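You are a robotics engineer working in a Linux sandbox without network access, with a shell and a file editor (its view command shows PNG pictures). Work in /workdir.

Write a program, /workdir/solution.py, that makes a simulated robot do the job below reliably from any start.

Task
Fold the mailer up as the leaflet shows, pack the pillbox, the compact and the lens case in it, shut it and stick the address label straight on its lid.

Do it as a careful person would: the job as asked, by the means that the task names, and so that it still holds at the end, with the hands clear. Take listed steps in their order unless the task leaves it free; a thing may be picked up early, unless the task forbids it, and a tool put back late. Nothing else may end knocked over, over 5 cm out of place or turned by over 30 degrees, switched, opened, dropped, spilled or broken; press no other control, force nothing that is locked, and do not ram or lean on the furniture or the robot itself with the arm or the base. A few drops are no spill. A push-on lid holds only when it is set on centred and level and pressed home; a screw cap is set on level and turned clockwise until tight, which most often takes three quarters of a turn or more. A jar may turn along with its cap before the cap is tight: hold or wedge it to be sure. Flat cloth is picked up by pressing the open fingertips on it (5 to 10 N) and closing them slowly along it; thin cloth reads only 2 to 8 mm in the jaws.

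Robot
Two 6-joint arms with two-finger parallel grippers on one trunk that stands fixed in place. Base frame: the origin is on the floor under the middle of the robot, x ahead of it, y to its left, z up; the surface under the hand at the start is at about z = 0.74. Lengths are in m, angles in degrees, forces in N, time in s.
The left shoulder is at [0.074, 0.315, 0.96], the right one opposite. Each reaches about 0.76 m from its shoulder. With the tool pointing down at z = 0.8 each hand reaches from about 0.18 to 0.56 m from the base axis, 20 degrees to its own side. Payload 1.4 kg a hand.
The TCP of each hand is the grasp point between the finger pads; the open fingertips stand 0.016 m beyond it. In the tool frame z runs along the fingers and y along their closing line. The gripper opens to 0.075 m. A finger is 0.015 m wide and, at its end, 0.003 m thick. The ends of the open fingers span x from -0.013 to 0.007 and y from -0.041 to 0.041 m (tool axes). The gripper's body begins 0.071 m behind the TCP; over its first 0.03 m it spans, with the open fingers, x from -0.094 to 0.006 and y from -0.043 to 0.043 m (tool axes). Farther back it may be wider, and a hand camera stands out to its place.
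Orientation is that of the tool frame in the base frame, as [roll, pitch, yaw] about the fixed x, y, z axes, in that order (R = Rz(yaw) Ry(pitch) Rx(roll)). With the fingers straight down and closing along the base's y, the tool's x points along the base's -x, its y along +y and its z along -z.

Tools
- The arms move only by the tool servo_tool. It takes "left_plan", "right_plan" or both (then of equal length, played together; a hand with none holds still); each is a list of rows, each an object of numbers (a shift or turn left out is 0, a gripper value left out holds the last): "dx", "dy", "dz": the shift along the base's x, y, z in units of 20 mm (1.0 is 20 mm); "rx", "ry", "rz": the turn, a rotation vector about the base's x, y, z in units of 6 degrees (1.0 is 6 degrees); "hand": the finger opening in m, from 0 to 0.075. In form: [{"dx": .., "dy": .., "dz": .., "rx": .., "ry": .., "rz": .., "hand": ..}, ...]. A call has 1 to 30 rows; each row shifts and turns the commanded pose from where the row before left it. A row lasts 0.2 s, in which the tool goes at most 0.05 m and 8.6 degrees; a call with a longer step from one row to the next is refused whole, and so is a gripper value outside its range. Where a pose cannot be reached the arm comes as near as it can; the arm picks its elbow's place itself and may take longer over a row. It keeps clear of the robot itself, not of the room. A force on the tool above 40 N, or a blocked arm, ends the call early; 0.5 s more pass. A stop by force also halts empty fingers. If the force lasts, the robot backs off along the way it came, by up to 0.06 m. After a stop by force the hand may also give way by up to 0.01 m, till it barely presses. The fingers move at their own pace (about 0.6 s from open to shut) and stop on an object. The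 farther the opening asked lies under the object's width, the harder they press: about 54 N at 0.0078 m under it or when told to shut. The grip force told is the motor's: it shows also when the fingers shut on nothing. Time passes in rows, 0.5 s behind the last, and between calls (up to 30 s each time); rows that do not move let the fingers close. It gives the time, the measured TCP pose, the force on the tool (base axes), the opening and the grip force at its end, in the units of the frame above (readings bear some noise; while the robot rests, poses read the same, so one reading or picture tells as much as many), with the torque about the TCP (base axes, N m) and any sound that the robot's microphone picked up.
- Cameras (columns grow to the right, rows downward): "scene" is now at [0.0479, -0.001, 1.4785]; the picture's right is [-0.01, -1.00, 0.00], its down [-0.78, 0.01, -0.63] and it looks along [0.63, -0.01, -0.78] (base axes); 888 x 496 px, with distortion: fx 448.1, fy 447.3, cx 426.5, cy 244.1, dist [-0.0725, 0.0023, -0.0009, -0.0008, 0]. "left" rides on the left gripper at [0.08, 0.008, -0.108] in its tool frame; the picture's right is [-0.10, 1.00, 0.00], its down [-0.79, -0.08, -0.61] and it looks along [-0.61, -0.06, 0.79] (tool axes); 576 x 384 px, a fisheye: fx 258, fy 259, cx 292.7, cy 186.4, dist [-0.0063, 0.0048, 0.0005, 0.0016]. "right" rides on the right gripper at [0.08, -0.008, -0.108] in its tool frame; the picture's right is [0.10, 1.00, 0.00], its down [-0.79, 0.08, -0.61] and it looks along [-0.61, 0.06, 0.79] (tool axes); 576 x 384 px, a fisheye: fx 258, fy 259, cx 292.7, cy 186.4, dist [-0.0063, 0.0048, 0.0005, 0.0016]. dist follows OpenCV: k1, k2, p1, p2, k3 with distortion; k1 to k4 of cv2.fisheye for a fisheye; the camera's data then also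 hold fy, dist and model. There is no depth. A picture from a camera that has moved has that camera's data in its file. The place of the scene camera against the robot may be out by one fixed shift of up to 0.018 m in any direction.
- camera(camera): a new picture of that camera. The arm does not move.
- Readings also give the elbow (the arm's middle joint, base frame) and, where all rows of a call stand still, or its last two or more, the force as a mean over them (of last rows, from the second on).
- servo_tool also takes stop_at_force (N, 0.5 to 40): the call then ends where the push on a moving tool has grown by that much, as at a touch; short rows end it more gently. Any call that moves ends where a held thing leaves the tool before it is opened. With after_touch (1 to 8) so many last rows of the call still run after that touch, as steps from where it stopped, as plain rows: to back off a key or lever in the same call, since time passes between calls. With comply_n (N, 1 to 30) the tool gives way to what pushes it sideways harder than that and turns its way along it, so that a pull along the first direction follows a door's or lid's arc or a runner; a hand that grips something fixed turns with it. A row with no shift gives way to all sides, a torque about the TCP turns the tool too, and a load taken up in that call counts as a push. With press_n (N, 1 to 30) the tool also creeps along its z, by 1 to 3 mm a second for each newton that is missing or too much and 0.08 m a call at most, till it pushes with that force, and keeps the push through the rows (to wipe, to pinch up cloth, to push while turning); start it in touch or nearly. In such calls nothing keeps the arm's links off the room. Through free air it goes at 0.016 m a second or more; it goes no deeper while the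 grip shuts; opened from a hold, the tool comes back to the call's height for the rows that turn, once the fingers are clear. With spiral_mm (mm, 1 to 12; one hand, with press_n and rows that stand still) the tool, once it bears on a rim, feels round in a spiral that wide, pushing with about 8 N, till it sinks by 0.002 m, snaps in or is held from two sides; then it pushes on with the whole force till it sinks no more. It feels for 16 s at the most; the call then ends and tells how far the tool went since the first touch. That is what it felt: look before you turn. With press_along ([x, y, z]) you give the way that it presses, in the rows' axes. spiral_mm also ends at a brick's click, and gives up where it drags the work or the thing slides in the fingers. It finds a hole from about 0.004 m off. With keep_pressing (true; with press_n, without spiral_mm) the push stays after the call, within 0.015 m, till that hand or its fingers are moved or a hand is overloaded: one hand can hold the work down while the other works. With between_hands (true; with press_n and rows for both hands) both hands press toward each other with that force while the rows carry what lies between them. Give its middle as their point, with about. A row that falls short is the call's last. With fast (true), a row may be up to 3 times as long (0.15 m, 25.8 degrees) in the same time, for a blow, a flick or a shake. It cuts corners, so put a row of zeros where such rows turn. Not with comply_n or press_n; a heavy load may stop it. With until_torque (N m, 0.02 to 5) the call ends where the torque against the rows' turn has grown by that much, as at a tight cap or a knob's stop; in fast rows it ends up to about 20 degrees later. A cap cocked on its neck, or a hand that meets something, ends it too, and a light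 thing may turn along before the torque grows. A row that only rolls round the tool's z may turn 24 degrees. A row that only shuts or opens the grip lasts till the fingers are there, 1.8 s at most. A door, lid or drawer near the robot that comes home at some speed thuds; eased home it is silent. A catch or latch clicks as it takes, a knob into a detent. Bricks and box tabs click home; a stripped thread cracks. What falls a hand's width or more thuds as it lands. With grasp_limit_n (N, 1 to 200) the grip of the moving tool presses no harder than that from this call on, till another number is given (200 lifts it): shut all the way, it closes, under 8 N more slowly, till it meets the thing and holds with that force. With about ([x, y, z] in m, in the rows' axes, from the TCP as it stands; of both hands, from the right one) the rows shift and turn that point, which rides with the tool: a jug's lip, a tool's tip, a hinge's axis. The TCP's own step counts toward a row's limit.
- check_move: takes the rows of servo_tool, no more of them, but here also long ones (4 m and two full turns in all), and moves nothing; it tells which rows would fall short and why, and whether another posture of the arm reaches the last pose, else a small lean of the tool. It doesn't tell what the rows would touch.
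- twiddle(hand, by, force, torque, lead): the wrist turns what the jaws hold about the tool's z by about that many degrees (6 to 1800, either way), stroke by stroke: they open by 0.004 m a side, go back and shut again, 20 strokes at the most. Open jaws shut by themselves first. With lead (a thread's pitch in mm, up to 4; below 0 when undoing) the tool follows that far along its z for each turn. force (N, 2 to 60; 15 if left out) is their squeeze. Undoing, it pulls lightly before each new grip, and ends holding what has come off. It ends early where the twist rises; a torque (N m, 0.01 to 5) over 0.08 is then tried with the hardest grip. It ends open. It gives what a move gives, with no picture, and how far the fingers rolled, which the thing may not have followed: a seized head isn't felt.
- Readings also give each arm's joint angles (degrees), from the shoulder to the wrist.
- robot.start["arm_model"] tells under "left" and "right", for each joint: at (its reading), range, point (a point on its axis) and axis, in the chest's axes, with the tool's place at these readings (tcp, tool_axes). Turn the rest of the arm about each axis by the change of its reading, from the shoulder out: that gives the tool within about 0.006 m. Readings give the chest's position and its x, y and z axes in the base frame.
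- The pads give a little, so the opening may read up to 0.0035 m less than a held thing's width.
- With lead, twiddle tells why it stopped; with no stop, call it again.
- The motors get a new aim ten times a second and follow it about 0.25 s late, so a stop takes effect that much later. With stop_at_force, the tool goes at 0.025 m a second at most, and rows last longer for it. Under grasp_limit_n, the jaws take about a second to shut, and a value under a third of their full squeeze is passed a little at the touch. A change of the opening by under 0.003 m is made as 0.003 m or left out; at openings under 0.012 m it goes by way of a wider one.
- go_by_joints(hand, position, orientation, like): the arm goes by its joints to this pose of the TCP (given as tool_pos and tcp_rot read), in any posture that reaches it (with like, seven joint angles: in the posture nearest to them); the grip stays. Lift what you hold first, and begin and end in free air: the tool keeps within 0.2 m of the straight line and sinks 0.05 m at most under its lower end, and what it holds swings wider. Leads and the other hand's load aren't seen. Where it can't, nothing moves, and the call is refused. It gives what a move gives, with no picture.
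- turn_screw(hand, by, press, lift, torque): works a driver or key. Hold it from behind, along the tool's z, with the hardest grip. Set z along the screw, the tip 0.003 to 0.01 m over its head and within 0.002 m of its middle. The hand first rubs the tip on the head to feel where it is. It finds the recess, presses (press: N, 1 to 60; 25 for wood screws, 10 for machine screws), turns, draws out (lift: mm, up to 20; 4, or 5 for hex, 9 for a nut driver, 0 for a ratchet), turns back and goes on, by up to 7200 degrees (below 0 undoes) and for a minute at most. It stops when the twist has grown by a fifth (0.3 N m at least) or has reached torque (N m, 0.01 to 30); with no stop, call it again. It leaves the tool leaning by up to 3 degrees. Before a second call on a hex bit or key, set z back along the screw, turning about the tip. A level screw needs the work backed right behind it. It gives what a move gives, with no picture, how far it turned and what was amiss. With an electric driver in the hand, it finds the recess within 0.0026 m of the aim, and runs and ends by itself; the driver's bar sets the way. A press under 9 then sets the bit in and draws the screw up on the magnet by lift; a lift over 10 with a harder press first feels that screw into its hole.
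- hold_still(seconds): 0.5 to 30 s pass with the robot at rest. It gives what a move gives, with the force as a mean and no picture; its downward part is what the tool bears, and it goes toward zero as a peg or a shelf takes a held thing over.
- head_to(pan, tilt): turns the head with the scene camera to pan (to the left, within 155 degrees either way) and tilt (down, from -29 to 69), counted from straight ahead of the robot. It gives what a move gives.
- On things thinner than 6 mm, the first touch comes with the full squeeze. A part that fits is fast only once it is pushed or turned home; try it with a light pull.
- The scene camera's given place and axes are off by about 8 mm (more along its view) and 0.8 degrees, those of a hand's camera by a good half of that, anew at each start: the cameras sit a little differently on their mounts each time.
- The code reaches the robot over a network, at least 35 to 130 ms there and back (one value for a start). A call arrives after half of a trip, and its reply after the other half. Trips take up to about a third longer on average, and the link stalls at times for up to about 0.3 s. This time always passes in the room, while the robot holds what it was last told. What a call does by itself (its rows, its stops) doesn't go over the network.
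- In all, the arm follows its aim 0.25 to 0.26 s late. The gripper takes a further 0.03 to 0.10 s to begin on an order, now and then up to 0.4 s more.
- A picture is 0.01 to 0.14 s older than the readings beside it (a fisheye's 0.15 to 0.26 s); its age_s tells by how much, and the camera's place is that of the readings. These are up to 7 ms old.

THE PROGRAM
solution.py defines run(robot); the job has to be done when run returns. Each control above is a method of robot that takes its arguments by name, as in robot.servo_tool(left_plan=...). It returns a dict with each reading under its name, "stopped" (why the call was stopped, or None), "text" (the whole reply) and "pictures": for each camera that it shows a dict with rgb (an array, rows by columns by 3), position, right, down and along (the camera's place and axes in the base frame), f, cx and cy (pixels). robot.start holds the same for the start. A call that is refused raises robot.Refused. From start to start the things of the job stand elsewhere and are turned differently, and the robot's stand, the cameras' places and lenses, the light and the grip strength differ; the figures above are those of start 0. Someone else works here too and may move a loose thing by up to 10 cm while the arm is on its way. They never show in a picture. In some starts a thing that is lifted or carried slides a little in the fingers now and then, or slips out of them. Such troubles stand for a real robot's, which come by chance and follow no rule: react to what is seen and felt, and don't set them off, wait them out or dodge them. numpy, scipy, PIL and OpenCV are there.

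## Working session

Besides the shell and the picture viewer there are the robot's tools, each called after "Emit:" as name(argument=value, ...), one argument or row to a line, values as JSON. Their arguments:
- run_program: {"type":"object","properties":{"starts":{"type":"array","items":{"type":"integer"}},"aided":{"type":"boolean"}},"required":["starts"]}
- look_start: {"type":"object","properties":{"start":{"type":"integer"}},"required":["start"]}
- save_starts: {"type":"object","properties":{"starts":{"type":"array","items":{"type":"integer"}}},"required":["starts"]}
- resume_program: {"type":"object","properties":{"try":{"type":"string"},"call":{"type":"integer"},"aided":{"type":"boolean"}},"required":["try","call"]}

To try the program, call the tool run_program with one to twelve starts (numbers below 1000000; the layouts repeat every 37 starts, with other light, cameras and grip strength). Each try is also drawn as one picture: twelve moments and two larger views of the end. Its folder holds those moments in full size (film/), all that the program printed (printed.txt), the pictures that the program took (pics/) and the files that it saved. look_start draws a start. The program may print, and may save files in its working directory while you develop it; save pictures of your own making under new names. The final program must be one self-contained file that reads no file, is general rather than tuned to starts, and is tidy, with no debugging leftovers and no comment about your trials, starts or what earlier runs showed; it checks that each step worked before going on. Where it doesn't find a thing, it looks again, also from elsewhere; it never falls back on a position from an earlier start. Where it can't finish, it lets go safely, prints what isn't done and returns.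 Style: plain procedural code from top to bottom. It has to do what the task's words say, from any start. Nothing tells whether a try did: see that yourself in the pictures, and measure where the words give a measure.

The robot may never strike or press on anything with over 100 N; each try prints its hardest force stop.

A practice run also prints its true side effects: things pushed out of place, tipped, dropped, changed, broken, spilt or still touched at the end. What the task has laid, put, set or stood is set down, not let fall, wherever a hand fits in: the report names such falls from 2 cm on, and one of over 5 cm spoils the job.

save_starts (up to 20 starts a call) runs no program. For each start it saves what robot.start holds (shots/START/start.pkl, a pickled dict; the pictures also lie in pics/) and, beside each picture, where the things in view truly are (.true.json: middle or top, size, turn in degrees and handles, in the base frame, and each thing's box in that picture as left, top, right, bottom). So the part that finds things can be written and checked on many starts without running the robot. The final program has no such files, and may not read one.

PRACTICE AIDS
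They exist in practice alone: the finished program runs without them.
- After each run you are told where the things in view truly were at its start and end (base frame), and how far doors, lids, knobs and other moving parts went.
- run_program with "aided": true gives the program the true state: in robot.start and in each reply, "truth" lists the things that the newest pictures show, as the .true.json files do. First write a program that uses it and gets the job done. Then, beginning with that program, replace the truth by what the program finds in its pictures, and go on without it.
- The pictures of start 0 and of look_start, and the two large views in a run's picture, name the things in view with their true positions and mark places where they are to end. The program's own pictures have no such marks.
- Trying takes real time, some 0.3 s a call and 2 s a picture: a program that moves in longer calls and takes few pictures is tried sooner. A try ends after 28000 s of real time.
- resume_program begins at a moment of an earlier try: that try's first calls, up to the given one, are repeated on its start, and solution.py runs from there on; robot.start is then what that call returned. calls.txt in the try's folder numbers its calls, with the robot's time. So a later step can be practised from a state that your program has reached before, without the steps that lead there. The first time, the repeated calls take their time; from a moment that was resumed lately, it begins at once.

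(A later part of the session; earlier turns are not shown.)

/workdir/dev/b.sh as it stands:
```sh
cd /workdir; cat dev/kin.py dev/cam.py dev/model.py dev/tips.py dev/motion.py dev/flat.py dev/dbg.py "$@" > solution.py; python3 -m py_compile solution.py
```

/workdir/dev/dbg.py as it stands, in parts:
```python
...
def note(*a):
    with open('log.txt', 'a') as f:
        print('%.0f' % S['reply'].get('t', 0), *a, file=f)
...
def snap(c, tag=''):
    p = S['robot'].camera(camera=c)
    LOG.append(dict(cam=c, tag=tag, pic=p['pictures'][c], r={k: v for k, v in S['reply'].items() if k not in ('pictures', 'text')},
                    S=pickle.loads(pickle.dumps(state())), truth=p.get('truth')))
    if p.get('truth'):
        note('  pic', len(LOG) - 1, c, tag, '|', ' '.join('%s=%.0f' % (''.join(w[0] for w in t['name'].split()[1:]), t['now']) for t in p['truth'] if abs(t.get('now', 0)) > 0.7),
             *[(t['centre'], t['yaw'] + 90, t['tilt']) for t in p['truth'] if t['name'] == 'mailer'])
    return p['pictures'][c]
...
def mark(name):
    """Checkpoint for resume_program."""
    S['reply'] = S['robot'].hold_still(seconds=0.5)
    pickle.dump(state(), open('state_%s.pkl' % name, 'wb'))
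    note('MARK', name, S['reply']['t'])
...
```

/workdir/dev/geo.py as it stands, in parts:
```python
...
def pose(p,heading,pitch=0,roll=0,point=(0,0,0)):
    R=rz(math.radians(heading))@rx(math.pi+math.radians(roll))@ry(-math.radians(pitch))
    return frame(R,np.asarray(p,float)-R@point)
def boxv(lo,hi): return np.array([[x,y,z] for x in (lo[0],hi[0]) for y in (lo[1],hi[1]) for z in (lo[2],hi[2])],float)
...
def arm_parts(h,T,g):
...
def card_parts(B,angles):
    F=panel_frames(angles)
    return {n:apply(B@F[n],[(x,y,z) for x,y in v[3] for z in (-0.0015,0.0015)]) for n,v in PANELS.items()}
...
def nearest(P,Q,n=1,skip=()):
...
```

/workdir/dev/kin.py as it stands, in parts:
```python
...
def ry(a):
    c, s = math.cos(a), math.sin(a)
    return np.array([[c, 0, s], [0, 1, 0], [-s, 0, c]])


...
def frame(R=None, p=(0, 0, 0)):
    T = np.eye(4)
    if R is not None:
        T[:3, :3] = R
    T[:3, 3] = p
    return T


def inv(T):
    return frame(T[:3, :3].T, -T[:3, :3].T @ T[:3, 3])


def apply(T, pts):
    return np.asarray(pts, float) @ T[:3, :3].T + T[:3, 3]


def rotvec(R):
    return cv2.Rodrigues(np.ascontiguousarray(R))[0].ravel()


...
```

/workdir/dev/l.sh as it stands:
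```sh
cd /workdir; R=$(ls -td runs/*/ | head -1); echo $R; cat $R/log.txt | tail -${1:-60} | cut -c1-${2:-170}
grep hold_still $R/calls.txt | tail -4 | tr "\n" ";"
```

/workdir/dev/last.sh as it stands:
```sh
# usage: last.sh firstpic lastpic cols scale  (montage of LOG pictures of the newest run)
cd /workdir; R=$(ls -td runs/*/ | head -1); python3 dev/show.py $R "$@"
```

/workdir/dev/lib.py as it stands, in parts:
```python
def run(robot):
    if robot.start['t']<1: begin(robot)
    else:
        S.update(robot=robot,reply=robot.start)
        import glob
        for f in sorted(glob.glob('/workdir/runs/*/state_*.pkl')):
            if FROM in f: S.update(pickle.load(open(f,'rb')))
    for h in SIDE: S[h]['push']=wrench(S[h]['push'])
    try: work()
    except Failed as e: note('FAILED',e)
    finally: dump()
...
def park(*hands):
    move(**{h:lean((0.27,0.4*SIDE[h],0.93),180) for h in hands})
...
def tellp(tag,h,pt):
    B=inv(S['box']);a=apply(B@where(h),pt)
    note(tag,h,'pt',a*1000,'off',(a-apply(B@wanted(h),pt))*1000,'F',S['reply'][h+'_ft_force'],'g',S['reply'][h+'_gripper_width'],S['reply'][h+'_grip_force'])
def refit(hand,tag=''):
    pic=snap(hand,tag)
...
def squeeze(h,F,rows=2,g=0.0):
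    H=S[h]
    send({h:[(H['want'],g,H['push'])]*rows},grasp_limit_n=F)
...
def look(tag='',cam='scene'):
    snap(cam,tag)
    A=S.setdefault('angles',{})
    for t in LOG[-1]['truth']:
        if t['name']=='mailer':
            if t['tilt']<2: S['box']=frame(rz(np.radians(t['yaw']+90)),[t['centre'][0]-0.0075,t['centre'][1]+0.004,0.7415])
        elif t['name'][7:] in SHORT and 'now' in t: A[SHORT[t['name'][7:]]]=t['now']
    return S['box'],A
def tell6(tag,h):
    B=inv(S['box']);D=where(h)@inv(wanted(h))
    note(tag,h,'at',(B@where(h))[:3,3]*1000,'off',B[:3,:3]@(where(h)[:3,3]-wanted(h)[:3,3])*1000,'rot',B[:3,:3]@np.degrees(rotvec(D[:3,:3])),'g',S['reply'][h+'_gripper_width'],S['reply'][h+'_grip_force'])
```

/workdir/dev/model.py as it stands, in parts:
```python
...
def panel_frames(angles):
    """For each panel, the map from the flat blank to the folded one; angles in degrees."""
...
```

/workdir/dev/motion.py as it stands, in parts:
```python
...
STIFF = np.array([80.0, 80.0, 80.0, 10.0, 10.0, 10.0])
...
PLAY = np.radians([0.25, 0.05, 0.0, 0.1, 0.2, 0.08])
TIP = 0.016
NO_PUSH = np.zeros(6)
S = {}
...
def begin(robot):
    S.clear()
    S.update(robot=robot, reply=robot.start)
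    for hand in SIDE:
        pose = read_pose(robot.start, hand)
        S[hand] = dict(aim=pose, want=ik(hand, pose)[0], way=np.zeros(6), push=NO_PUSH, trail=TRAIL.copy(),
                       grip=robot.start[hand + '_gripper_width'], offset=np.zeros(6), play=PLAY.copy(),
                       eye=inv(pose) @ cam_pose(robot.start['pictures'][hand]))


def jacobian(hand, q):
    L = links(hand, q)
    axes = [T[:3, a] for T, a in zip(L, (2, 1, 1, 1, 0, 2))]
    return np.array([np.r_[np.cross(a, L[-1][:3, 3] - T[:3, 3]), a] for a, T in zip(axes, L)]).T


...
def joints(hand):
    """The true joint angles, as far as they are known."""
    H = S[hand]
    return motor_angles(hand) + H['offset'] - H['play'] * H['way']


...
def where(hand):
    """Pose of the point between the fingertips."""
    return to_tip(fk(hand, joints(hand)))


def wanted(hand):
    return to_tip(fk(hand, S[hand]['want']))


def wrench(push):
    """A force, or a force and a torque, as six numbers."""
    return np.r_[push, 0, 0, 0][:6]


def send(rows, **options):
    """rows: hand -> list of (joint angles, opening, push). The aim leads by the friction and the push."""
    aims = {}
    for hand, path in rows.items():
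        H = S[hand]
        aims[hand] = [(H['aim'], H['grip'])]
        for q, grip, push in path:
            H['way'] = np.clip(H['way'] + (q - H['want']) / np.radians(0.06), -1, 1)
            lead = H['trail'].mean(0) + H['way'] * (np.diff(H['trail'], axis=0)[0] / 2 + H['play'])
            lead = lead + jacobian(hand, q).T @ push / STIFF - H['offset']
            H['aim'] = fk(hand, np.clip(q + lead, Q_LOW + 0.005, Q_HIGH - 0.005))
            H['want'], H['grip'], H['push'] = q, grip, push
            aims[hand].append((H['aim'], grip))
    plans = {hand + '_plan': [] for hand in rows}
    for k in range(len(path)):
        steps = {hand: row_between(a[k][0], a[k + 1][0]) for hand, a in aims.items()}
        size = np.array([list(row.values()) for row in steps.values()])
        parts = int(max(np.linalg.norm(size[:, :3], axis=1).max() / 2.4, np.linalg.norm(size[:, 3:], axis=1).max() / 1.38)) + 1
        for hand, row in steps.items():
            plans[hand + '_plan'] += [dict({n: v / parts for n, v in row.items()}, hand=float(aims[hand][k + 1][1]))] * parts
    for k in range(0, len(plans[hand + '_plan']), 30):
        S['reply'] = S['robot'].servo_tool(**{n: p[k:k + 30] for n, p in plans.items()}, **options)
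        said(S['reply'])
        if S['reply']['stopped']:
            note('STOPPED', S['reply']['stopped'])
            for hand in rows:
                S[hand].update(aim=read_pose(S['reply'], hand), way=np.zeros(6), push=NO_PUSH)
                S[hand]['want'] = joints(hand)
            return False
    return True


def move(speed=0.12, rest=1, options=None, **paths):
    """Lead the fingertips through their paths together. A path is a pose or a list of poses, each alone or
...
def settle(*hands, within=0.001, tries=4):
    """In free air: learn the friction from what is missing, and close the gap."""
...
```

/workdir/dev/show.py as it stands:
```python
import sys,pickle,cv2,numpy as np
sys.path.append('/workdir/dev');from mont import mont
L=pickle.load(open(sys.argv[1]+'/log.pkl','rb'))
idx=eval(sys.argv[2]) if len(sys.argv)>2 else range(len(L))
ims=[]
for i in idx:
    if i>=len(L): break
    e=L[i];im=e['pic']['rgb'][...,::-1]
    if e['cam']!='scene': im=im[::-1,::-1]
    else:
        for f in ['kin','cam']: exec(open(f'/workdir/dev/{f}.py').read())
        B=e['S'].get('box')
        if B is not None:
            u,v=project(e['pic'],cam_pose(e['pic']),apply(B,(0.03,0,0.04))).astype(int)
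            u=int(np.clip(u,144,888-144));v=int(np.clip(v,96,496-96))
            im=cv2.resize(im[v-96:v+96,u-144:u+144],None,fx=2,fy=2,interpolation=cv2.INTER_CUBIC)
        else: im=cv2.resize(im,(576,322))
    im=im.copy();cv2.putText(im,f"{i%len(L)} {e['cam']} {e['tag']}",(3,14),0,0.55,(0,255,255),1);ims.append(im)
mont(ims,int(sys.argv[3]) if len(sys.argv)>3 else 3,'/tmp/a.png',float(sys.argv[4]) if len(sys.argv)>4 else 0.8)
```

Emit:
resume_program(
  try="022_start0",
  call=107,
  aided=true,
)

```text
start 0: the program ran to its end; ended at 197 s after 37 calls; force stops 0; side effects: lp box front is still touched; lp box back is still touched; lp box lid is still touched; picture: runs/023_start0/film.png
truly, at the start (base frame, m): mailer middle [0.463, 0.016, 0.741], turned -89.0 degrees; pillbox middle [0.403, 0.433, 0.759], turned 62.0 degrees; mailer inside top [0.467, 0.016, 0.743], turned -89.0 degrees; compact middle [0.474, 0.395, 0.758], turned 62.0 degrees; lens case middle [0.544, 0.357, 0.758], turned 62.0 degrees; address label middle [0.436, -0.342, 0.815], turned -82.0 degrees; label feeder middle [0.474, -0.336, 0.777], turned -82.0 degrees; mailer right inner wall middle [0.466, -0.173, 0.741], turned to 0.0 degrees (shut 90.0, open 0.0); mailer right wall top middle [0.465, -0.139, 0.741], turned to 0.0 degrees (shut 90.0, open 0.0); mailer right front ear middle [0.378, -0.095, 0.741], turned to -0.0 degrees (shut 90.0, open 0.0); lost property board middle [0.478, 0.392, 0.745], turned 62.0 degrees; mailer right outer wall middle [0.465, -0.104, 0.741], turned to -0.0 degrees (shut 90.0, open 0.0)
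truly, at the end (base frame, m): mailer middle [0.481, -0.007, 0.796], turned -89.0 degrees; pillbox middle [0.403, 0.433, 0.759], turned 62.0 degrees; mailer inside top [0.484, -0.007, 0.793], turned -89.0 degrees; lens case middle [0.544, 0.357, 0.758], turned 62.0 degrees; address label middle [0.436, -0.342, 0.815], turned -82.0 degrees; mailer left back ear middle [0.524, 0.103, 0.742], turned to 1.6 degrees (shut 90.0, open 0.0); mailer front wall middle [0.469, -0.007, 0.882], turned to 16.9 degrees (shut 90.0, open 0.0); mailer left lid wing middle [0.612, 0.094, 0.742], turned to 1.4 degrees (shut 90.0, open 0.0); mailer right front ear middle [0.47, -0.117, 0.881], turned to 0.0 degrees (shut 90.0, open 0.0); mailer back wall middle [0.527, -0.007, 0.742], turned to 75.9 degrees (shut 90.0, open 0.0); mailer lid middle [0.613, -0.006, 0.742], turned to 0.7 degrees (shut 90.0, open 0.0); mailer left outer wall middle [0.481, 0.113, 0.797], turned to 0.8 degrees (shut 90.0, open 0.0); mailer left wall top middle [0.481, 0.148, 0.797], turned to 0.0 degrees (shut 90.0, open 0.0); mailer right outer wall middle [0.483, -0.127, 0.797], turned to 0.5 degrees (shut 90.0, open 0.0); mailer left inner wall middle [0.481, 0.182, 0.797], turned to -0.0 degrees (shut 90.0, open 0.0); mailer left front ear middle [0.468, 0.103, 0.881], turned to 0.0 degrees (shut 90.0, open 0.0)
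truly, parts that move: mailer right inner wall turns from 90 (shut) to 0 (open) degrees: 0 at the start, 0 to 0 on the way, -0 at the end; mailer right wall top turns from 90 (shut) to 0 (open) degrees: 0 at the start, 0 to 0 on the way, -0 at the end; mailer right front ear turns from 90 (shut) to 0 (open) degrees: -0 at the start, -0 to -0 on the way, 0 at the end; mailer right outer wall turns from 90 (shut) to 0 (open) degrees: -0 at the start, -0 to 0.5 on the way, 0.5 at the end; mailer front wall turns from 90 (shut) to 0 (open) degrees: 0 at the start, 0 to 76.2 on the way, 16.9 at the end; mailer left outer wall turns from 90 (shut) to 0 (open) degrees: 0 at the start, 0 to 1.5 on the way, 0.8 at the end; mailer back wall turns from 90 (shut) to 0 (open) degrees: 0 at the start, 0 to 76.9 on the way, 75.9 at the end; mailer left front ear turns from 90 (shut) to 0 (open) degrees: 0 at the start, 0 to 0 on the way, 0 at the end
```

```bash
cd /workdir; sh dev/l.sh 60; sh dev/last.sh "range(1,21)" 5 0.5
```

```text
runs/023_start0/
155   pic 0 scene  | fw=17 ([0.453, 0.007, 0.742], 1.0, 0)
163 pre right at [-118.1  -55.3   29. ] off [ 0.5 -1.2  0.4] rot [ 0.2 -0.1 -0.5] g 0.0203 0.2
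163   pic 1 right pre | fw=17 ([0.453, 0.007, 0.742], 1.0, 0)
165 in right at [-98.  -38.2  14.1] off [-0.3  1.8  1.8] rot [ 0.2 -0.6 -0.1] g 0.0203 0.0
165   pic 2 right in | fw=17 ([0.455, 0.007, 0.742], 1.0, 0)
166 shut right at [-88.6 -32.5  26.6] off [ 9.1  7.5 14.2] rot [ 1.3 -3.5 -0.3] g 0.0025 53.5
166   pic 3 right shut | fw=33 ([0.46, 0.01, 0.742], -1.0, 1)
170 up right at [-61.7 -32.9  52. ] off [ 9.5  7.1 11.6] rot [ 1.4 -3.  -0.4] g 0.0025 54.4
170   pic 4 scene up | fw=60 bw=5 ([0.467, 0.01, 0.748], 0.0, 6)
175 moved right at [-92.5 -43.6  45.3] off [5.1 5.7 4.8] rot [ 1.1 -1.6  0.1] g 0.0025 53.4
175   pic 5 scene moved | fw=65 bw=2 ([0.437, -0.003, 0.744], -1.0, 2)
176 MARK held 176.4
188 hold left at [102.4  50.9   2.1] off [-0.6  0.9  0.1] rot [ 0.7 -0.1 -0.1] g 0.0 41.7
189 lift 5 right at [-84.5 -45.   46.8] off [-15.9  -5.   -4.1] rot [-0.6  3.7 -1. ] g 0.0025 53.6
189   pic 6 scene lift 5 68 | lbe=2 fw=76 llw=1 low=2 ([0.436, -0.004, 0.744], -1.0, 2)
191 lift 20 right at [-76.1 -45.7  72.7] off [-17.5  -5.7  -8. ] rot [-1.1  4.  -0.8] g 0.0025 53.9
191   pic 7 scene lift 20 58 | lbe=2 fw=71 llw=2 bw=7 l=4 low=1 ([0.438, -0.005, 0.759], -1.0, 11)
192 lift 40 right at [-58.2 -47.2 111.4] off [-22.2  -7.2  -3.8] rot [-1.2  4.8 -0.3] g 0.0025 53.6
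192   pic 8 scene lift 40 42 | lbe=1 fw=61 llw=2 bw=14 l=13 low=1 ([0.446, -0.005, 0.783], 0.0, 26)
194 lift 60 right at [-32.1 -47.6 139.2] off [-28.3  -7.6  -1.5] rot [-1.5  5.8 -0.3] g 0.0025 53.8
194   pic 9 scene lift 60 25 | lbe=1 fw=47 llw=2 bw=34 l=10 low=1 ([0.456, -0.006, 0.796], 1.0, 45)
196 lift 78 right at [ 22.7 -47.1 159.6] off [-8.8 -7.1  6.1] rot [-0.7  1.9 -0.4] g 0.0025 54.0
196   pic 10 scene lift 78 10 | lbe=2 fw=12 llw=2 bw=77 l=2 low=1 ([0.484, -0.005, 0.801], 1.0, 79)
197 FAILED a place is out of the left hand's reach[-11.6  82.2  13.8  81.6  41.9  86.5][573.9 103.3 791.5]
41 69.2 s hold_still;75 112.3 s hold_still;107 155.3 s hold_still;127 176.4 s hold_still;
```

View /tmp/a.png

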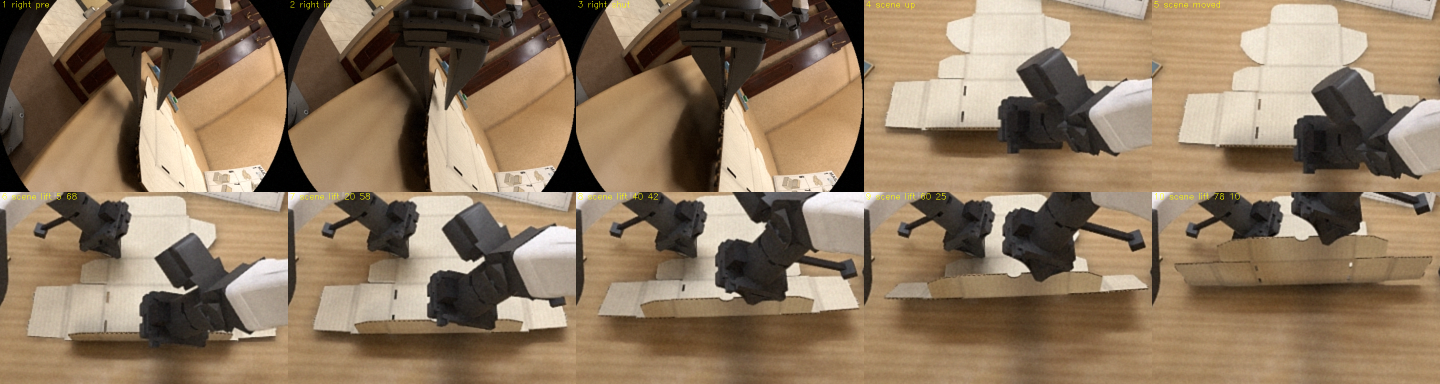

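```bash
cd /workdir; cat > dev/t13.py <<'E'
exec(open('/workdir/dev/geo.py').read())
def about(p,R): return frame(R,np.asarray(p,float)-R@p)
B=frame(None,(0.42,0,0.7415))
TAB={'table':boxv((0.2,-0.6,0.7),(0.9,0.6,0.74))}
for pitch in (35,45,50):
  for zz,Y in ((0.028,-0.115),(0.035,-0.11)):
    G=pose((0.0565+zz,Y,0),270,pitch,-90)
    print('pitch',pitch,zz,Y)
    for th in (53,60,70,90,112):
        T=B@panel_frames({'back':th})['back']@G
        P,q,m=arm_parts('right',T,0.003)
        C=card_parts(B,{'front':86,'back':th})
        P2={k:v for k,v in P.items() if k[:2] not in ('f+','f-')}
        print('  ',th,'margin %.0f'%np.degrees(m),np.degrees(q),nearest(P2,C,2),nearest(P2,TAB))
E
python3 dev/t13.py
```

```text
pitch 35 0.028 -0.115
   53 margin -82 [ 12.2  89.2  13.8 105.9 -41.7 -76.9] [(0.0, 'rail', 'right wing'), (7.1, 'motor', 'right wing')] [(43.2, 'cam', 'table')]
   60 margin -41 [ 12.7  87.2  13.8 100.1 -40.5 -75.5] [(0.0, 'rail', 'right wing'), (7.1, 'motor', 'right wing')] [(49.6, 'cam', 'table')]
   70 margin 13 [ 13.5  68.6  47.   74.6 -38.5 -73.7] [(0.0, 'rail', 'right wing'), (7.1, 'motor', 'right wing')] [(57.6, 'cam', 'table')]
   90 margin 47 [ 15.6  44.2  91.2  33.9 -33.5 -71.1] [(0.0, 'rail', 'right wing'), (7.1, 'motor', 'right wing')] [(69.7, 'cam', 'table')]
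   112 margin 48 [ 18.9  31.6 122.1  -5.7 -26.3 -70.4] [(0.0, 'rail', 'right wing'), (7.1, 'motor', 'right wing')] [(58.6, 'cam', 'table')]
pitch 35 0.035 -0.11
   53 margin -89 [ 12.6  88.6  13.8 106.2 -41.9 -76.4] [(0.0, 'rail', 'right wing'), (6.2, 'rail', 'lid')] [(48.5, 'cam', 'table')]
   60 margin -47 [ 13.1  86.6  13.8 100.4 -40.7 -75. ] [(0.0, 'rail', 'right wing'), (6.2, 'rail', 'lid')] [(55.5, 'cam', 'table')]
   70 margin 12 [ 14.   69.3  44.   76.5 -38.6 -73.1] [(0.0, 'rail', 'right wing'), (6.2, 'rail', 'lid')] [(64.0, 'cam', 'table')]
   90 margin 48 [ 16.3  43.6  90.6  34.8 -33.4 -70.4] [(0.0, 'rail', 'right wing'), (6.2, 'rail', 'lid')] [(76.6, 'cam', 'table')]
   112 margin 48 [ 19.8  30.3 122.2  -5.  -25.8 -69.6] [(0.0, 'rail', 'right wing'), (6.2, 'rail', 'lid')] [(64.9, 'cam', 'table')]
pitch 45 0.028 -0.115
   53 margin -61 [  9.3  90.3  13.8 104.3 -50.1 -78.3] [(0.0, 'rail', 'right wing'), (18.0, 'motor', 'right wing')] [(24.1, 'cam', 'table')]
   60 margin -22 [  9.7  88.5  13.8  98.3 -49.2 -77.1] [(0.0, 'rail', 'right wing'), (18.0, 'motor', 'right wing')] [(28.7, 'cam', 'table')]
   70 margin 20 [ 10.3  65.8  55.8  68.  -47.6 -75.6] [(0.0, 'rail', 'right wing'), (18.0, 'motor', 'right wing')] [(34.6, 'cam', 'table')]
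   90 margin 44 [ 11.8  44.5  94.7  29.2 -43.8 -73.5] [(0.0, 'rail', 'right wing'), (18.0, 'motor', 'right wing')] [(44.8, 'cam', 'table')]
   112 margin 45 [ 14.1  33.5 123.6 -10.4 -38.4 -73.2] [(0.0, 'rail', 'right wing'), (18.0, 'motor', 'right wing')] [(35.8, 'cam', 'table')]
pitch 45 0.035 -0.11
   53 margin -67 [  9.8  89.7  13.8 104.4 -50.3 -77.7] [(0.0, 'rail', 'right wing'), (19.3, 'motor', 'right wing')] [(29.3, 'cam', 'table')]
   60 margin -27 [ 10.2  87.8  13.8  98.4 -49.3 -76.4] [(0.0, 'rail', 'right wing'), (19.3, 'motor', 'right wing')] [(34.4, 'cam', 'table')]
   70 margin 19 [ 10.8  65.9  53.9  69.2 -47.7 -74.8] [(0.0, 'rail', 'right wing'), (19.3, 'motor', 'right wing')] [(40.9, 'cam', 'table')]
   90 margin 44 [ 12.5  43.7  94.3  29.8 -43.7 -72.6] [(0.0, 'rail', 'right wing'), (19.3, 'motor', 'right wing')] [(51.7, 'cam', 'table')]
   112 margin 46 [ 15.   32.1 124.   -9.9 -37.9 -72.3] [(0.0, 'rail', 'right wing'), (19.3, 'motor', 'right wing')] [(42.0, 'cam', 'table')]
pitch 50 0.028 -0.115
   53 margin -50 [  8.   91.1  13.8 103.4 -54.3 -79. ] [(0.0, 'rail', 'right wing'), (25.7, 'motor', 'right wing')] [(0.0, 'cam', 'table')]
   60 margin -13 [  8.3  89.4  13.8  97.3 -53.5 -77.9] [(0.0, 'rail', 'right wing'), (25.7, 'motor', 'right wing')] [(0.0, 'cam', 'table')]
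   70 margin 23 [  8.8  65.1  59.3  65.1 -52.2 -76.5] [(0.0, 'rail', 'right wing'), (25.8, 'motor', 'right wing')] [(23.1, 'cam', 'table')]
   90 margin 39 [ 10.   45.2  95.9  27.2 -49.  -74.6] [(0.0, 'rail', 'right wing'), (25.7, 'motor', 'right wing')] [(32.3, 'cam', 'table')]
   112 margin 44 [ 11.9  35.1 123.7 -12.3 -44.4 -74.5] [(0.0, 'rail', 'right wing'), (25.8, 'motor', 'right wing')] [(24.3, 'cam', 'table')]
pitch 50 0.035 -0.11
   53 margin -56 [  8.5  90.5  13.8 103.5 -54.6 -78.3] [(0.0, 'rail', 'right wing'), (25.3, 'motor', 'right wing')] [(19.8, 'cam', 'table')]
   60 margin -17 [  8.8  88.7  13.8  97.4 -53.7 -77.1] [(0.0, 'rail', 'right wing'), (25.3, 'motor', 'right wing')] [(24.0, 'cam', 'table')]
   70 margin 22 [  9.3  65.   57.8  66.  -52.3 -75.6] [(0.0, 'rail', 'right wing'), (25.3, 'motor', 'right wing')] [(29.4, 'cam', 'table')]
   90 margin 39 [ 10.7  44.3  95.7  27.5 -48.8 -73.6] [(0.0, 'rail', 'right wing'), (25.3, 'motor', 'right wing')] [(39.1, 'cam', 'table')]
   112 margin 44 [ 12.8  33.7 124.2 -12.1 -43.9 -73.5] [(0.0, 'rail', 'right wing'), (25.3, 'motor', 'right wing')] [(30.6, 'cam', 'table')]
```

```bash
cd /workdir; python3 - <<'E'
s=open('dev/motion.py').read()
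s=s.replace("offset=np.zeros(6), play=PLAY.copy(),","offset=np.zeros(6), play=PLAY.copy(), bias=np.zeros(6),")
s=s.replace("lead = lead + jacobian(hand, q).T @ push / STIFF - H['offset']","lead = lead + jacobian(hand, q).T @ push / STIFF + H['bias'] - H['offset']")
s=s.replace("way=np.zeros(6), push=NO_PUSH)\n                S[hand]['want']","way=np.zeros(6), push=NO_PUSH, bias=np.zeros(6))\n                S[hand]['want']")
s+='''

def make_up(hand, gain=0.7):
    """Under load: add what the joints fell short by to their lead. Gives how far the fingertips are off."""
    H = S[hand]
    gap = H['want'] - joints(hand)
    H['bias'] = np.clip(H['bias'] + gain * gap, -MOST_BIAS, MOST_BIAS)
    return np.linalg.norm(where(hand)[:3, 3] - wanted(hand)[:3, 3])


def carry(hand, keys, speed=0.06, within=0.0015, tries=3, tag=''):
    """Lead a loaded hand through its keys, a call each, and close the gap at the last."""
    H = S[hand]
    for key in keys:
        move(speed, **{hand: key})
        tell6(tag, hand)
        miss = make_up(hand)
    for _ in range(tries):
        if miss < within:
            break
        send({hand: [(H['want'], H['grip'], H['push'])] * 2})
        tell6(tag + ' again', hand)
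        miss = make_up(hand)


def unload(hand):
    S[hand].update(bias=np.zeros(6), push=NO_PUSH)
'''
s=s.replace("TIP = 0.016","MOST_BIAS = np.radians([1.2, 1.5, 1.2, 5, 5, 3])\nTIP = 0.016")
open('dev/motion.py','w').write(s)
s=open('dev/lib.py').read()
s=s.replace("S[h]['push']=wrench(S[h]['push'])","S[h]['push']=wrench(S[h]['push']);S[h].setdefault('bias',np.zeros(6))")
s=s.replace("if t['tilt']<2:","if t['tilt']<4:")
s=s.replace("S['reply'][h+'_grip_force'])\n''","S['reply'][h+'_grip_force'])\n''")
s=s.replace("""'rot',B[:3,:3]@np.degrees(rotvec(D[:3,:3])),'g',S['reply'][h+'_gripper_width'],S['reply'][h+'_grip_force'])""","""'rot',B[:3,:3]@np.degrees(rotvec(D[:3,:3])),'bias',np.degrees(S[h]['bias']),'g',S['reply'][h+'_gripper_width'])""")
open('dev/lib.py','w').write(s)
E
cat > dev/exp12.py <<'E'
FROM='022_start0/state_pried'
def floor_at(th): return about((0.0565,0,0),ry(np.radians(th)))
def wall(a): return panel_frames({'front':a})['front']
def work():
    h='right';B,A=look()
    G=pose((-0.1195+0.02,-0.04,0),270,30,90)
    def key(B,th,al,f=0,m=0,down=0):
        """f: push across the floor at the front crease, m: moment that folds the front crease"""
        t=np.radians(th);T=B@floor_at(th)@wall(al)@G
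        F=B[:3,:3]@(f*math.sin(t),0,f*math.cos(t))
        M=B[:3,1]*m+np.cross(apply(B@floor_at(th),(-0.0565,-0.02,0))-apply(T,(0,0,-TIP)),F)
        return (T,None,np.r_[F+(0,0,-down),M])
    a=A['front'];tip=apply(wall(a),(-0.1195+0.02,-0.04,0))
    T=B@pose(tip,270,30,52)
    back=lambda d:T@frame(None,(0,0,-d))
    move(right=[(frame(None,(0,0,0.03))@back(0.04),0.02),back(0.03)]);settle(h)
    move(right=T,speed=0.03);tell6('in',h)
    squeeze(h,200,2);tell6('shut',h)
    S[h]['want']=joints(h)
    carry(h,[key(B,0,a,-2.5,0.22) for a in (42,56,72)],tag='up',tries=1);look('up')
    B2=frame(None,(0.40,0,0.7415))
    unload(h)
    move(right=key(B,2,52));move(right=key(B2,2,52),speed=0.08);move(right=key(B2,0,52));settle(h);tell6('moved',h);B,A=look('moved')
    note('grasp',(inv(wall(A['front']))@inv(B)@where(h))[:3,3]*1000)
    G=inv(wall(A['front']))@inv(B)@where(h)
    mark('held')
    hold=lambda z:B@pose((0.092,0.05,z),80,42,0)
    move(left=[(hold(0.08),0.0),hold(0.012)]);settle('left')
    move(left=[hold(0.002),(None,None,(0,0,-18))],speed=0.03);tell6('hold','left')
    for th,al,f,m in ((5,52,1,0),(20,45,2.5,-0.1),(40,35,3.5,-0.19),(60,22,3.8,-0.2),(76,10,4,-0.2)):
        carry(h,[key(B,th,al,f,m)],tries=0,tag='lift %d'%th);look('lift %d %d'%(th,al))
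    move(right=key(B,76,10,4,-0.2,6),speed=0.06)
    move(left=[(None,None,NO_PUSH),B@pose((0.10,0.09,0.05),80,42,0),B@pose((0.10,0.28,0.12),100,30,0)]);look('no holder')
    for th,al in ((88,2),(98,-5),(108,-12)):
        carry(h,[key(B,th,al,4,-0.2,6)],tries=2*(th>100),tag='lift %d'%th);look('lift %d %d'%(th,al))
    unload(h)
    move(right=[key(B,88,4),key(B,60,25),key(B,30,50),key(B,0,75)],speed=0.08);tell6('down',h);look('down')
    carry(h,[key(B,0,a,-2.5,0.22) for a in (85,98,110)],tag='over');look('over')
    unload(h)
    move(right=[key(B,0,88),(None,0.03)],rest=3);look('open')
    move(right=frame(None,(0,0,0.08))@wanted(h));look('end')
    mark('walls')
E
sh dev/b.sh dev/lib.py dev/exp12.py
```

```text
(no output)
```

Emit:
resume_program(
  try="022_start0",
  call=107,
  aided=true,
)

```text
start 0: the program ran to its end; ended at 165 s after 7 calls; force stops 0; side effects: none; picture: runs/024_start0/film.png
truly, at the start (base frame, m): mailer middle [0.463, 0.016, 0.741], turned -89.0 degrees; pillbox middle [0.403, 0.433, 0.759], turned 62.0 degrees; mailer inside top [0.467, 0.016, 0.743], turned -89.0 degrees; compact middle [0.474, 0.395, 0.758], turned 62.0 degrees; lens case middle [0.544, 0.357, 0.758], turned 62.0 degrees; address label middle [0.436, -0.342, 0.815], turned -82.0 degrees; label feeder middle [0.474, -0.336, 0.777], turned -82.0 degrees; mailer right inner wall middle [0.466, -0.173, 0.741], turned to 0.0 degrees (shut 90.0, open 0.0); mailer right wall top middle [0.465, -0.139, 0.741], turned to 0.0 degrees (shut 90.0, open 0.0); mailer right front ear middle [0.378, -0.095, 0.741], turned to -0.0 degrees (shut 90.0, open 0.0); lost property board middle [0.478, 0.392, 0.745], turned 62.0 degrees; mailer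 right outer wall middle [0.465, -0.104, 0.741], turned to -0.0 degrees (shut 90.0, open 0.0)
truly, at the end (base frame, m): mailer middle [0.453, 0.007, 0.742], turned -89.0 degrees; pillbox middle [0.403, 0.433, 0.759], turned 62.0 degrees; mailer inside top [0.457, 0.007, 0.743], turned -89.0 degrees; compact middle [0.474, 0.395, 0.758], turned 62.0 degrees; lens case middle [0.544, 0.357, 0.758], turned 62.0 degrees; address label middle [0.436, -0.342, 0.815], turned -82.0 degrees; mailer front wall middle [0.366, 0.005, 0.75], turned to 16.7 degrees (shut 90.0, open 0.0); mailer right front ear middle [0.369, -0.105, 0.75], turned to 0.0 degrees (shut 90.0, open 0.0); mailer right outer wall middle [0.454, -0.113, 0.742], turned to 0.0 degrees (shut 90.0, open 0.0); mailer right wall top middle [0.455, -0.148, 0.742], turned to -0.0 degrees (shut 90.0, open 0.0); mailer left front ear middle [0.366, 0.115, 0.75], turned to 0.0 degrees (shut 90.0, open 0.0); mailer right inner wall middle [0.455, -0.183, 0.742], turned to -0.0 degrees (shut 90.0, open 0.0); mailer left outer wall middle [0.451, 0.127, 0.742], turned to 0.0 degrees (shut 90.0, open 0.0); mailer back wall middle [0.541, 0.008, 0.742], turned to -0.0 degrees (shut 90.0, open 0.0); mailer right back ear middle [0.541, -0.102, 0.742], turned to 0.0 degrees (shut 90.0, open 0.0); mailer left wall top middle [0.451, 0.161, 0.742], turned to -0.0 degrees (shut 90.0, open 0.0)
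truly, parts that move: mailer right inner wall turns from 90 (shut) to 0 (open) degrees: 0 at the start, 0 to 0 on the way, -0 at the end; mailer right wall top turns from 90 (shut) to 0 (open) degrees: 0 at the start, 0 to 0 on the way, -0 at the end; mailer right front ear turns from 90 (shut) to 0 (open) degrees: -0 at the start, -0 to -0 on the way, 0 at the end; mailer right outer wall turns from 90 (shut) to 0 (open) degrees: -0 at the start, -0 to -0 on the way, 0 at the end; mailer front wall turns from 90 (shut) to 0 (open) degrees: 16.7 at the start, 16.7 to 16.7 on the way, 16.7 at the end; mailer left front ear turns from 90 (shut) to 0 (open) degrees: 0 at the start, 0 to 0 on the way, 0 at the end; mailer back wall turns from 90 (shut) to 0 (open) degrees: -0 at the start, -0 to -0 on the way, -0 at the end; mailer right back ear turns from 90 (shut) to 0 (open) degrees: 0 at the start, 0 to 0 on the way, 0 at the end
```

```bash
cd /workdir; sh dev/l.sh 60; sh dev/last.sh "range(1,21)" 5 0.5
```

```text
runs/024_start0/
155   pic 0 scene  | fw=17 ([0.453, 0.007, 0.742], 1.0, 0)
165 SAID right hand out of reach, approached as far as the arm can: row 5 (row 5: the arm would meet the robot's body; short by 0.006 m and 0.0 degrees)
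165 FAILED right hand out of reach, approached as far as the arm can: r
41 69.2 s hold_still;75 112.3 s hold_still;107 155.3 s hold_still;Traceback (most recent call last):
  File "/workdir/dev/show.py", line 19, in <module>
    mont(ims,int(sys.argv[3]) if len(sys.argv)>3 else 3,'/tmp/a.png',float(sys.argv[4]) if len(sys.argv)>4 else 0.8)
    ~~~~^^^^^^^^^^^^^^^^^^^^^^^^^^^^^^^^^^^^^^^^^^^^^^^^^^^^^^^^^^^^^^^^^^^^^^^^^^^^^^^^^^^^^^^^^^^^^^^^^^^^^^^^^^^^
  File "/workdir/dev/mont.py", line 4, in mont
    H=max(i.shape[0] for i in ims);W=max(i.shape[1] for i in ims)
ValueError: max() iterable argument is empty
```

```bash
cd /workdir; cat > dev/exp13.py <<'E'
FROM='021_start0/state_drag'
def floor_at(th): return about((0.0565,0,0),ry(np.radians(th)))
def wall(a): return panel_frames({'front':a})['front']
def work():
    B=S['box'];h='right';w=0.075;pitch=30;Y=-0.04
    inner=(0.005,-w/2,0);edge=(0.005,w/2,0)
    x=-0.1195-0.003+w
    f=lambda z,roll,x=x,w=w:B@pose((x,Y,z),270,pitch,roll,(0.005,-w/2,0))
    move(left=frame(None,(-0.1,0.2,0.1))@wanted('left'));park('left')
    move(right=[(f(0.1,2),w),f(0.012,2)]);settle(h)
    move(right=[f(0.002,2)],speed=0.015);tellp('touch',h,edge)
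    d=B[:3,0]
    move(right=[(None,None,d*1.5+(0,0,-10)),(None,None,d*3+(0,0,-20))],rest=2);tellp('press',h,edge)
    for stage in range(2):
        squeeze(h,8,1);tell6('sq',h);snap(h,'sq')
        g=S['reply'][h+'_gripper_width'];xi=(inv(B)@where(h)@(0.005,-g/2,0,1))[0];note('inner at',xi*1000)
        xi=-0.054
        move(right=[(f(0.002,roll,xi,g),None,d*4+(0,0,-20)) for roll in (-5,-15,-28,-42)],speed=0.08,rest=2);tell6('rolled',h);snap(h,'rolled')
        move(right=[(f(0.002,-42,xi),w,d*0+(0,0,-20))],options=dict(grasp_limit_n=200));snap(h,'open')
        move(right=[f(0.002,roll,xi) for roll in (-28,-15,0)],speed=0.1);tell6('back',h);snap(h,'back')
    move(right=[(f(0.002,0,xi,g),g,(0,0,-20)) for g in (0.06,0.048,0.036,0.024,0.012,0.003)],speed=0.03,options=dict(grasp_limit_n=25));tell6('closed',h);snap(h,'closed')
    squeeze(h,200,1);tell6('shut',h);snap(h,'shut')
    move(right=[(None,None,NO_PUSH)],rest=2);B,A=look('held');tell6('held',h)
    note('grasp',(inv(wall(A['front']))@inv(B)@where(h))[:3,3]*1000)
    mark('held')
E
sh dev/b.sh dev/lib.py dev/exp13.py
```

```text
(no output)
```

Emit:
resume_program(
  try="021_start0",
  call=75,
  aided=true,
)

```text
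start 0: the program ran to its end; ended at 169 s after 32 calls; force stops 0; side effects: lp box front is still touched; picture: runs/025_start0/film.png
truly, at the start (base frame, m): mailer middle [0.463, 0.016, 0.741], turned -89.0 degrees; pillbox middle [0.403, 0.433, 0.759], turned 62.0 degrees; mailer inside top [0.467, 0.016, 0.743], turned -89.0 degrees; compact middle [0.474, 0.395, 0.758], turned 62.0 degrees; lens case middle [0.544, 0.357, 0.758], turned 62.0 degrees; address label middle [0.436, -0.342, 0.815], turned -82.0 degrees; label feeder middle [0.474, -0.336, 0.777], turned -82.0 degrees; mailer right inner wall middle [0.466, -0.173, 0.741], turned to 0.0 degrees (shut 90.0, open 0.0); mailer right wall top middle [0.465, -0.139, 0.741], turned to 0.0 degrees (shut 90.0, open 0.0); mailer right front ear middle [0.378, -0.095, 0.741], turned to -0.0 degrees (shut 90.0, open 0.0); lost property board middle [0.478, 0.392, 0.745], turned 62.0 degrees; mailer right outer wall middle [0.465, -0.104, 0.741], turned to -0.0 degrees (shut 90.0, open 0.0)
truly, at the end (base frame, m): mailer middle [0.466, 0.015, 0.741], turned -89.0 degrees; pillbox middle [0.403, 0.433, 0.759], turned 62.0 degrees; mailer inside top [0.47, 0.015, 0.743], turned -89.0 degrees; compact middle [0.474, 0.395, 0.758], turned 62.0 degrees; lens case middle [0.544, 0.357, 0.758], turned 62.0 degrees; address label middle [0.436, -0.342, 0.815], turned -82.0 degrees; mailer front wall middle [0.409, 0.014, 0.773], turned to 89.2 degrees (shut 90.0, open 0.0); mailer right front ear middle [0.411, -0.096, 0.772], turned to 0.0 degrees (shut 90.0, open 0.0); mailer right outer wall middle [0.468, -0.105, 0.742], turned to 0.2 degrees (shut 90.0, open 0.0); mailer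 right wall top middle [0.468, -0.14, 0.742], turned to -0.0 degrees (shut 90.0, open 0.0); mailer right inner wall middle [0.469, -0.174, 0.742], turned to -0.0 degrees (shut 90.0, open 0.0); mailer left front ear middle [0.408, 0.124, 0.772], turned to 0.0 degrees (shut 90.0, open 0.0); mailer back wall middle [0.555, 0.016, 0.741], turned to -0.0 degrees (shut 90.0, open 0.0); mailer right back ear middle [0.554, -0.094, 0.742], turned to 0.1 degrees (shut 90.0, open 0.0); mailer left outer wall middle [0.465, 0.135, 0.742], turned to 0.1 degrees (shut 90.0, open 0.0); mailer left wall top middle [0.465, 0.17, 0.742], turned to -0.0 degrees (shut 90.0, open 0.0)
truly, parts that move: mailer right inner wall turns from 90 (shut) to 0 (open) degrees: 0 at the start, 0 to 0 on the way, -0 at the end; mailer right wall top turns from 90 (shut) to 0 (open) degrees: 0 at the start, 0 to 0 on the way, -0 at the end; mailer right front ear turns from 90 (shut) to 0 (open) degrees: -0 at the start, -0 to -0 on the way, 0 at the end; mailer right outer wall turns from 90 (shut) to 0 (open) degrees: -0 at the start, -0 to 0.2 on the way, 0.2 at the end; mailer front wall turns from 90 (shut) to 0 (open) degrees: 0 at the start, 0 to 89.2 on the way, 89.2 at the end; mailer left outer wall turns from 90 (shut) to 0 (open) degrees: 0 at the start, 0 to 0.4 on the way, 0.1 at the end; mailer back wall turns from 90 (shut) to 0 (open) degrees: 0 at the start, 0 to 0 on the way, -0 at the end; mailer left front ear turns from 90 (shut) to 0 (open) degrees: 0 at the start, 0 to 0 on the way, 0 at the end
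```

```bash
cd /workdir; sh dev/l.sh 60; sh dev/last.sh "range(0,21)" 4 0.55
```

```text
runs/025_start0/
129 touch right pt [-122.8  -41.5    0.4] off [-0.4 -1.5  1. ] F [0.4, -1.5, 5.4] g 0.075 0.1
130 press right pt [-123.   -44.4   -2.5] off [-0.5 -4.4 -1.8] F [-1.5, -2.8, 24.3] g 0.075 0.1
137 sq right at [-85.7 -40.7   0.8] off [-0.7 -5.  -2.4] rot [-1.3  0.6 -1. ] bias [0. 0. 0. 0. 0. 0.] g 0.0707
137   pic 0 right sq |  ([0.453, 0.006, 0.742], 1.0, 0)
137 inner at -50.41000126313984
140 rolled right at [-59.2 -39.6  11.5] off [ 19.4  -4.  -16.1] rot [-0.5 -5.3  1.5] bias [0. 0. 0. 0. 0. 0.] g 0.0295
140   pic 1 right rolled | fw=7 ([0.455, 0.006, 0.742], 1.0, 0)
142   pic 2 right open | fw=7 ([0.455, 0.006, 0.741], 1.0, 0)
145 back right at [-92.6 -41.3   0. ] off [-1.1 -5.6 -4.5] rot [-1.5 -0.8  1.1] bias [0. 0. 0. 0. 0. 0.] g 0.0745
145   pic 3 right back | fw=7 ([0.455, 0.006, 0.742], 1.0, 0)
151 sq right at [-91.5 -42.4  -0.1] off [ 0.  -6.7 -4.6] rot [-1.8 -1.1  0.2] bias [0. 0. 0. 0. 0. 0.] g 0.0643
151   pic 4 right sq | fw=7 ([0.453, 0.005, 0.742], 1.0, 0)
151 inner at -59.28875992772138
154 rolled right at [-67.2 -39.2  20.7] off [ 9.1 -3.5 -4.7] rot [-1.1 -2.8  1. ] bias [0. 0. 0. 0. 0. 0.] g 0.0585
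154   pic 5 right rolled | fw=48 ([0.465, 0.007, 0.741], 0.0, 0)
155   pic 6 right open | fw=20 ([0.465, 0.008, 0.742], 0.0, 0)
158 back right at [-88.8 -43.1   0.1] off [ 2.7 -7.4 -4.4] rot [-1.5 -0.7 -0.1] bias [0. 0. 0. 0. 0. 0.] g 0.075
158   pic 7 right back | fw=20 ([0.465, 0.007, 0.742], 0.0, 0)
160 closed right at [-81.2 -44.8   2.4] off [-25.7  -9.2  -2.1] rot [-2.8  4.8  0.4] bias [0. 0. 0. 0. 0. 0.] g 0.057
160   pic 8 right closed | fw=26 ([0.462, 0.008, 0.742], 0.0, 0)
166 shut right at [-84.4 -44.8  14.2] off [-28.9  -9.1   9.7] rot [-2.6  6.3  0.7] bias [0. 0. 0. 0. 0. 0.] g 0.0297
166   pic 9 right shut | fw=42 ([0.464, 0.008, 0.741], 0.0, 0)
168   pic 10 scene held | fw=89 ([0.466, 0.015, 0.741], 1.0, 0)
168 held right at [-59.6 -42.1  41.6] off [ 8.5  1.6 37.1] rot [ 1.3 -0.7 -0.1] bias [0. 0. 0. 0. 0. 0.] g 0.0025
168 grasp [-98.1 -42.1  -2.5]
169 MARK held 169.1
41 69.2 s hold_still;75 112.3 s hold_still;107 169.1 s hold_still;
```

```bash
cd /workdir; cat > dev/exp14.py <<'E'
FROM='021_start0/state_drag'
def floor_at(th): return about((0.0565,0,0),ry(np.radians(th)))
def wall(a): return panel_frames({'front':a})['front']
def work():
    B=S['box'];h='right';w=0.075;pitch=33;Y=-0.04
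    inner=(0.005,-w/2,0);edge=(0.005,w/2,0)
    x=-0.1195-0.004+w
    f=lambda z,roll,x=x,w=w:B@pose((x,Y,z),270,pitch,roll,(0.005,-w/2,0))
    move(left=frame(None,(-0.1,0.2,0.1))@wanted('left'));park('left')
    move(right=[(f(0.1,2),w),f(0.012,2)]);settle(h)
    move(right=[f(0.002,2)],speed=0.015);tellp('touch',h,edge)
    d=B[:3,0]
    move(right=[(None,None,d*1.5+(0,0,-10)),(None,None,d*3+(0,0,-20))],rest=2);tellp('press',h,edge)
    squeeze(h,16,1,0.045);tellp('sq',h,edge);snap(h,'sq')
    g=S['reply'][h+'_gripper_width'];xi=(inv(B)@where(h)@(0.005,-g/2,0,1))[0];note('inner at',xi*1000)
    move(right=[(f(0.002,roll,xi,g),None,d*1+(0,0,-20)) for roll in (-5,-15,-28,-38,-47)],speed=0.06,rest=2);tellp('rolled',h,(0.005,-g/2,0));snap(h,'rolled')
    move(right=[(None,w,(0,0,-10)),(None,None,NO_PUSH)],options=dict(grasp_limit_n=200));snap(h,'open')
    move(right=[f(0.03,-35,xi-0.005),f(0.06,0,xi-0.01)]);B,A=look('pried')
    mark('pried')
    a=A['front'];e=apply(wall(a),(-0.1195,Y,0));g=0.04
    T=lambda out:B@pose(e,270,30,20,(0,g/2-0.005,-0.022+out))
    move(right=[(T(0.04),g),T(0.015)]);settle(h)
    move(right=T(0),speed=0.04);tell6('around',h);snap(h,'around')
    G=pose((-0.1195+0.022,Y,0),270,30,90)
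    move(right=[(B@wall(68)@G,0.0)],speed=0.05,rest=2);tell6('shut',h);snap(h,'shut')
    B,A=look('held')
    G=inv(wall(A['front']))@inv(B)@where(h);note('grasp',G[:3,3]*1000)
    G=pose((G[0,3],G[1,3],0),270,30,90)
    def key(B,th,al,f=0,m=0,down=0):
        t=np.radians(th);T=B@floor_at(th)@wall(al)@G
        F=B[:3,:3]@(f*math.sin(t),0,f*math.cos(t))
        M=B[:3,1]*m+np.cross(apply(B@floor_at(th),(-0.0565,-0.02,0))-apply(T,(0,0,-TIP)),F)
        return (T,None,np.r_[F+(0,0,-down),M])
    carry(h,[key(B,0,a,-2.5,0.22) for a in (80,92)],tag='up',tries=0);look('up')
    B2=frame(None,(0.41,0,0.7415))
    unload(h)
    move(right=[key(B,1,68),key(B2,1,68),key(B2,0,68)],speed=0.08);settle(h);tell6('moved',h);B,A=look('moved')
    G=inv(wall(A['front']))@inv(B)@where(h);note('grasp',G[:3,3]*1000)
    S['G']=G
    mark('held')
    hold=lambda z:B@pose((0.092,0.05,z),80,42,0)
    move(left=[(hold(0.08),0.0),hold(0.012)]);settle('left')
    move(left=[hold(0.002),(None,None,(0,0,-18))],speed=0.03);tell6('hold','left')
    for th,al,f,m in ((5,66,1,0),(20,55,2.5,-0.12),(40,40,3.5,-0.19),(60,24,3.8,-0.2),(76,10,4,-0.2)):
        carry(h,[key(B,th,al,f,m)],tries=0,tag='lift %d'%th);look('lift %d %d'%(th,al))
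    move(right=key(B,76,10,4,-0.2,6),speed=0.06)
    move(left=[(None,None,NO_PUSH),B@pose((0.10,0.09,0.05),80,42,0),B@pose((0.10,0.28,0.12),100,30,0)]);look('no holder')
    for th,al in ((88,2),(98,-5),(108,-12)):
        carry(h,[key(B,th,al,4,-0.2,6)],tries=2*(th>100),tag='lift %d'%th);look('lift %d %d'%(th,al))
    unload(h)
    move(right=[key(B,88,4),key(B,60,25),key(B,30,50),key(B,0,75)],speed=0.08);tell6('down',h);look('down')
    carry(h,[key(B,0,a,-2.5,0.22) for a in (85,98,110)],tag='over');look('over')
    unload(h)
    move(right=[key(B,0,88),(None,0.03)],rest=3);look('open')
    move(right=frame(None,(0,0,0.08))@wanted(h));look('end')
    mark('walls')
E
sh dev/b.sh dev/lib.py dev/exp14.py
```

```text
(no output)
```

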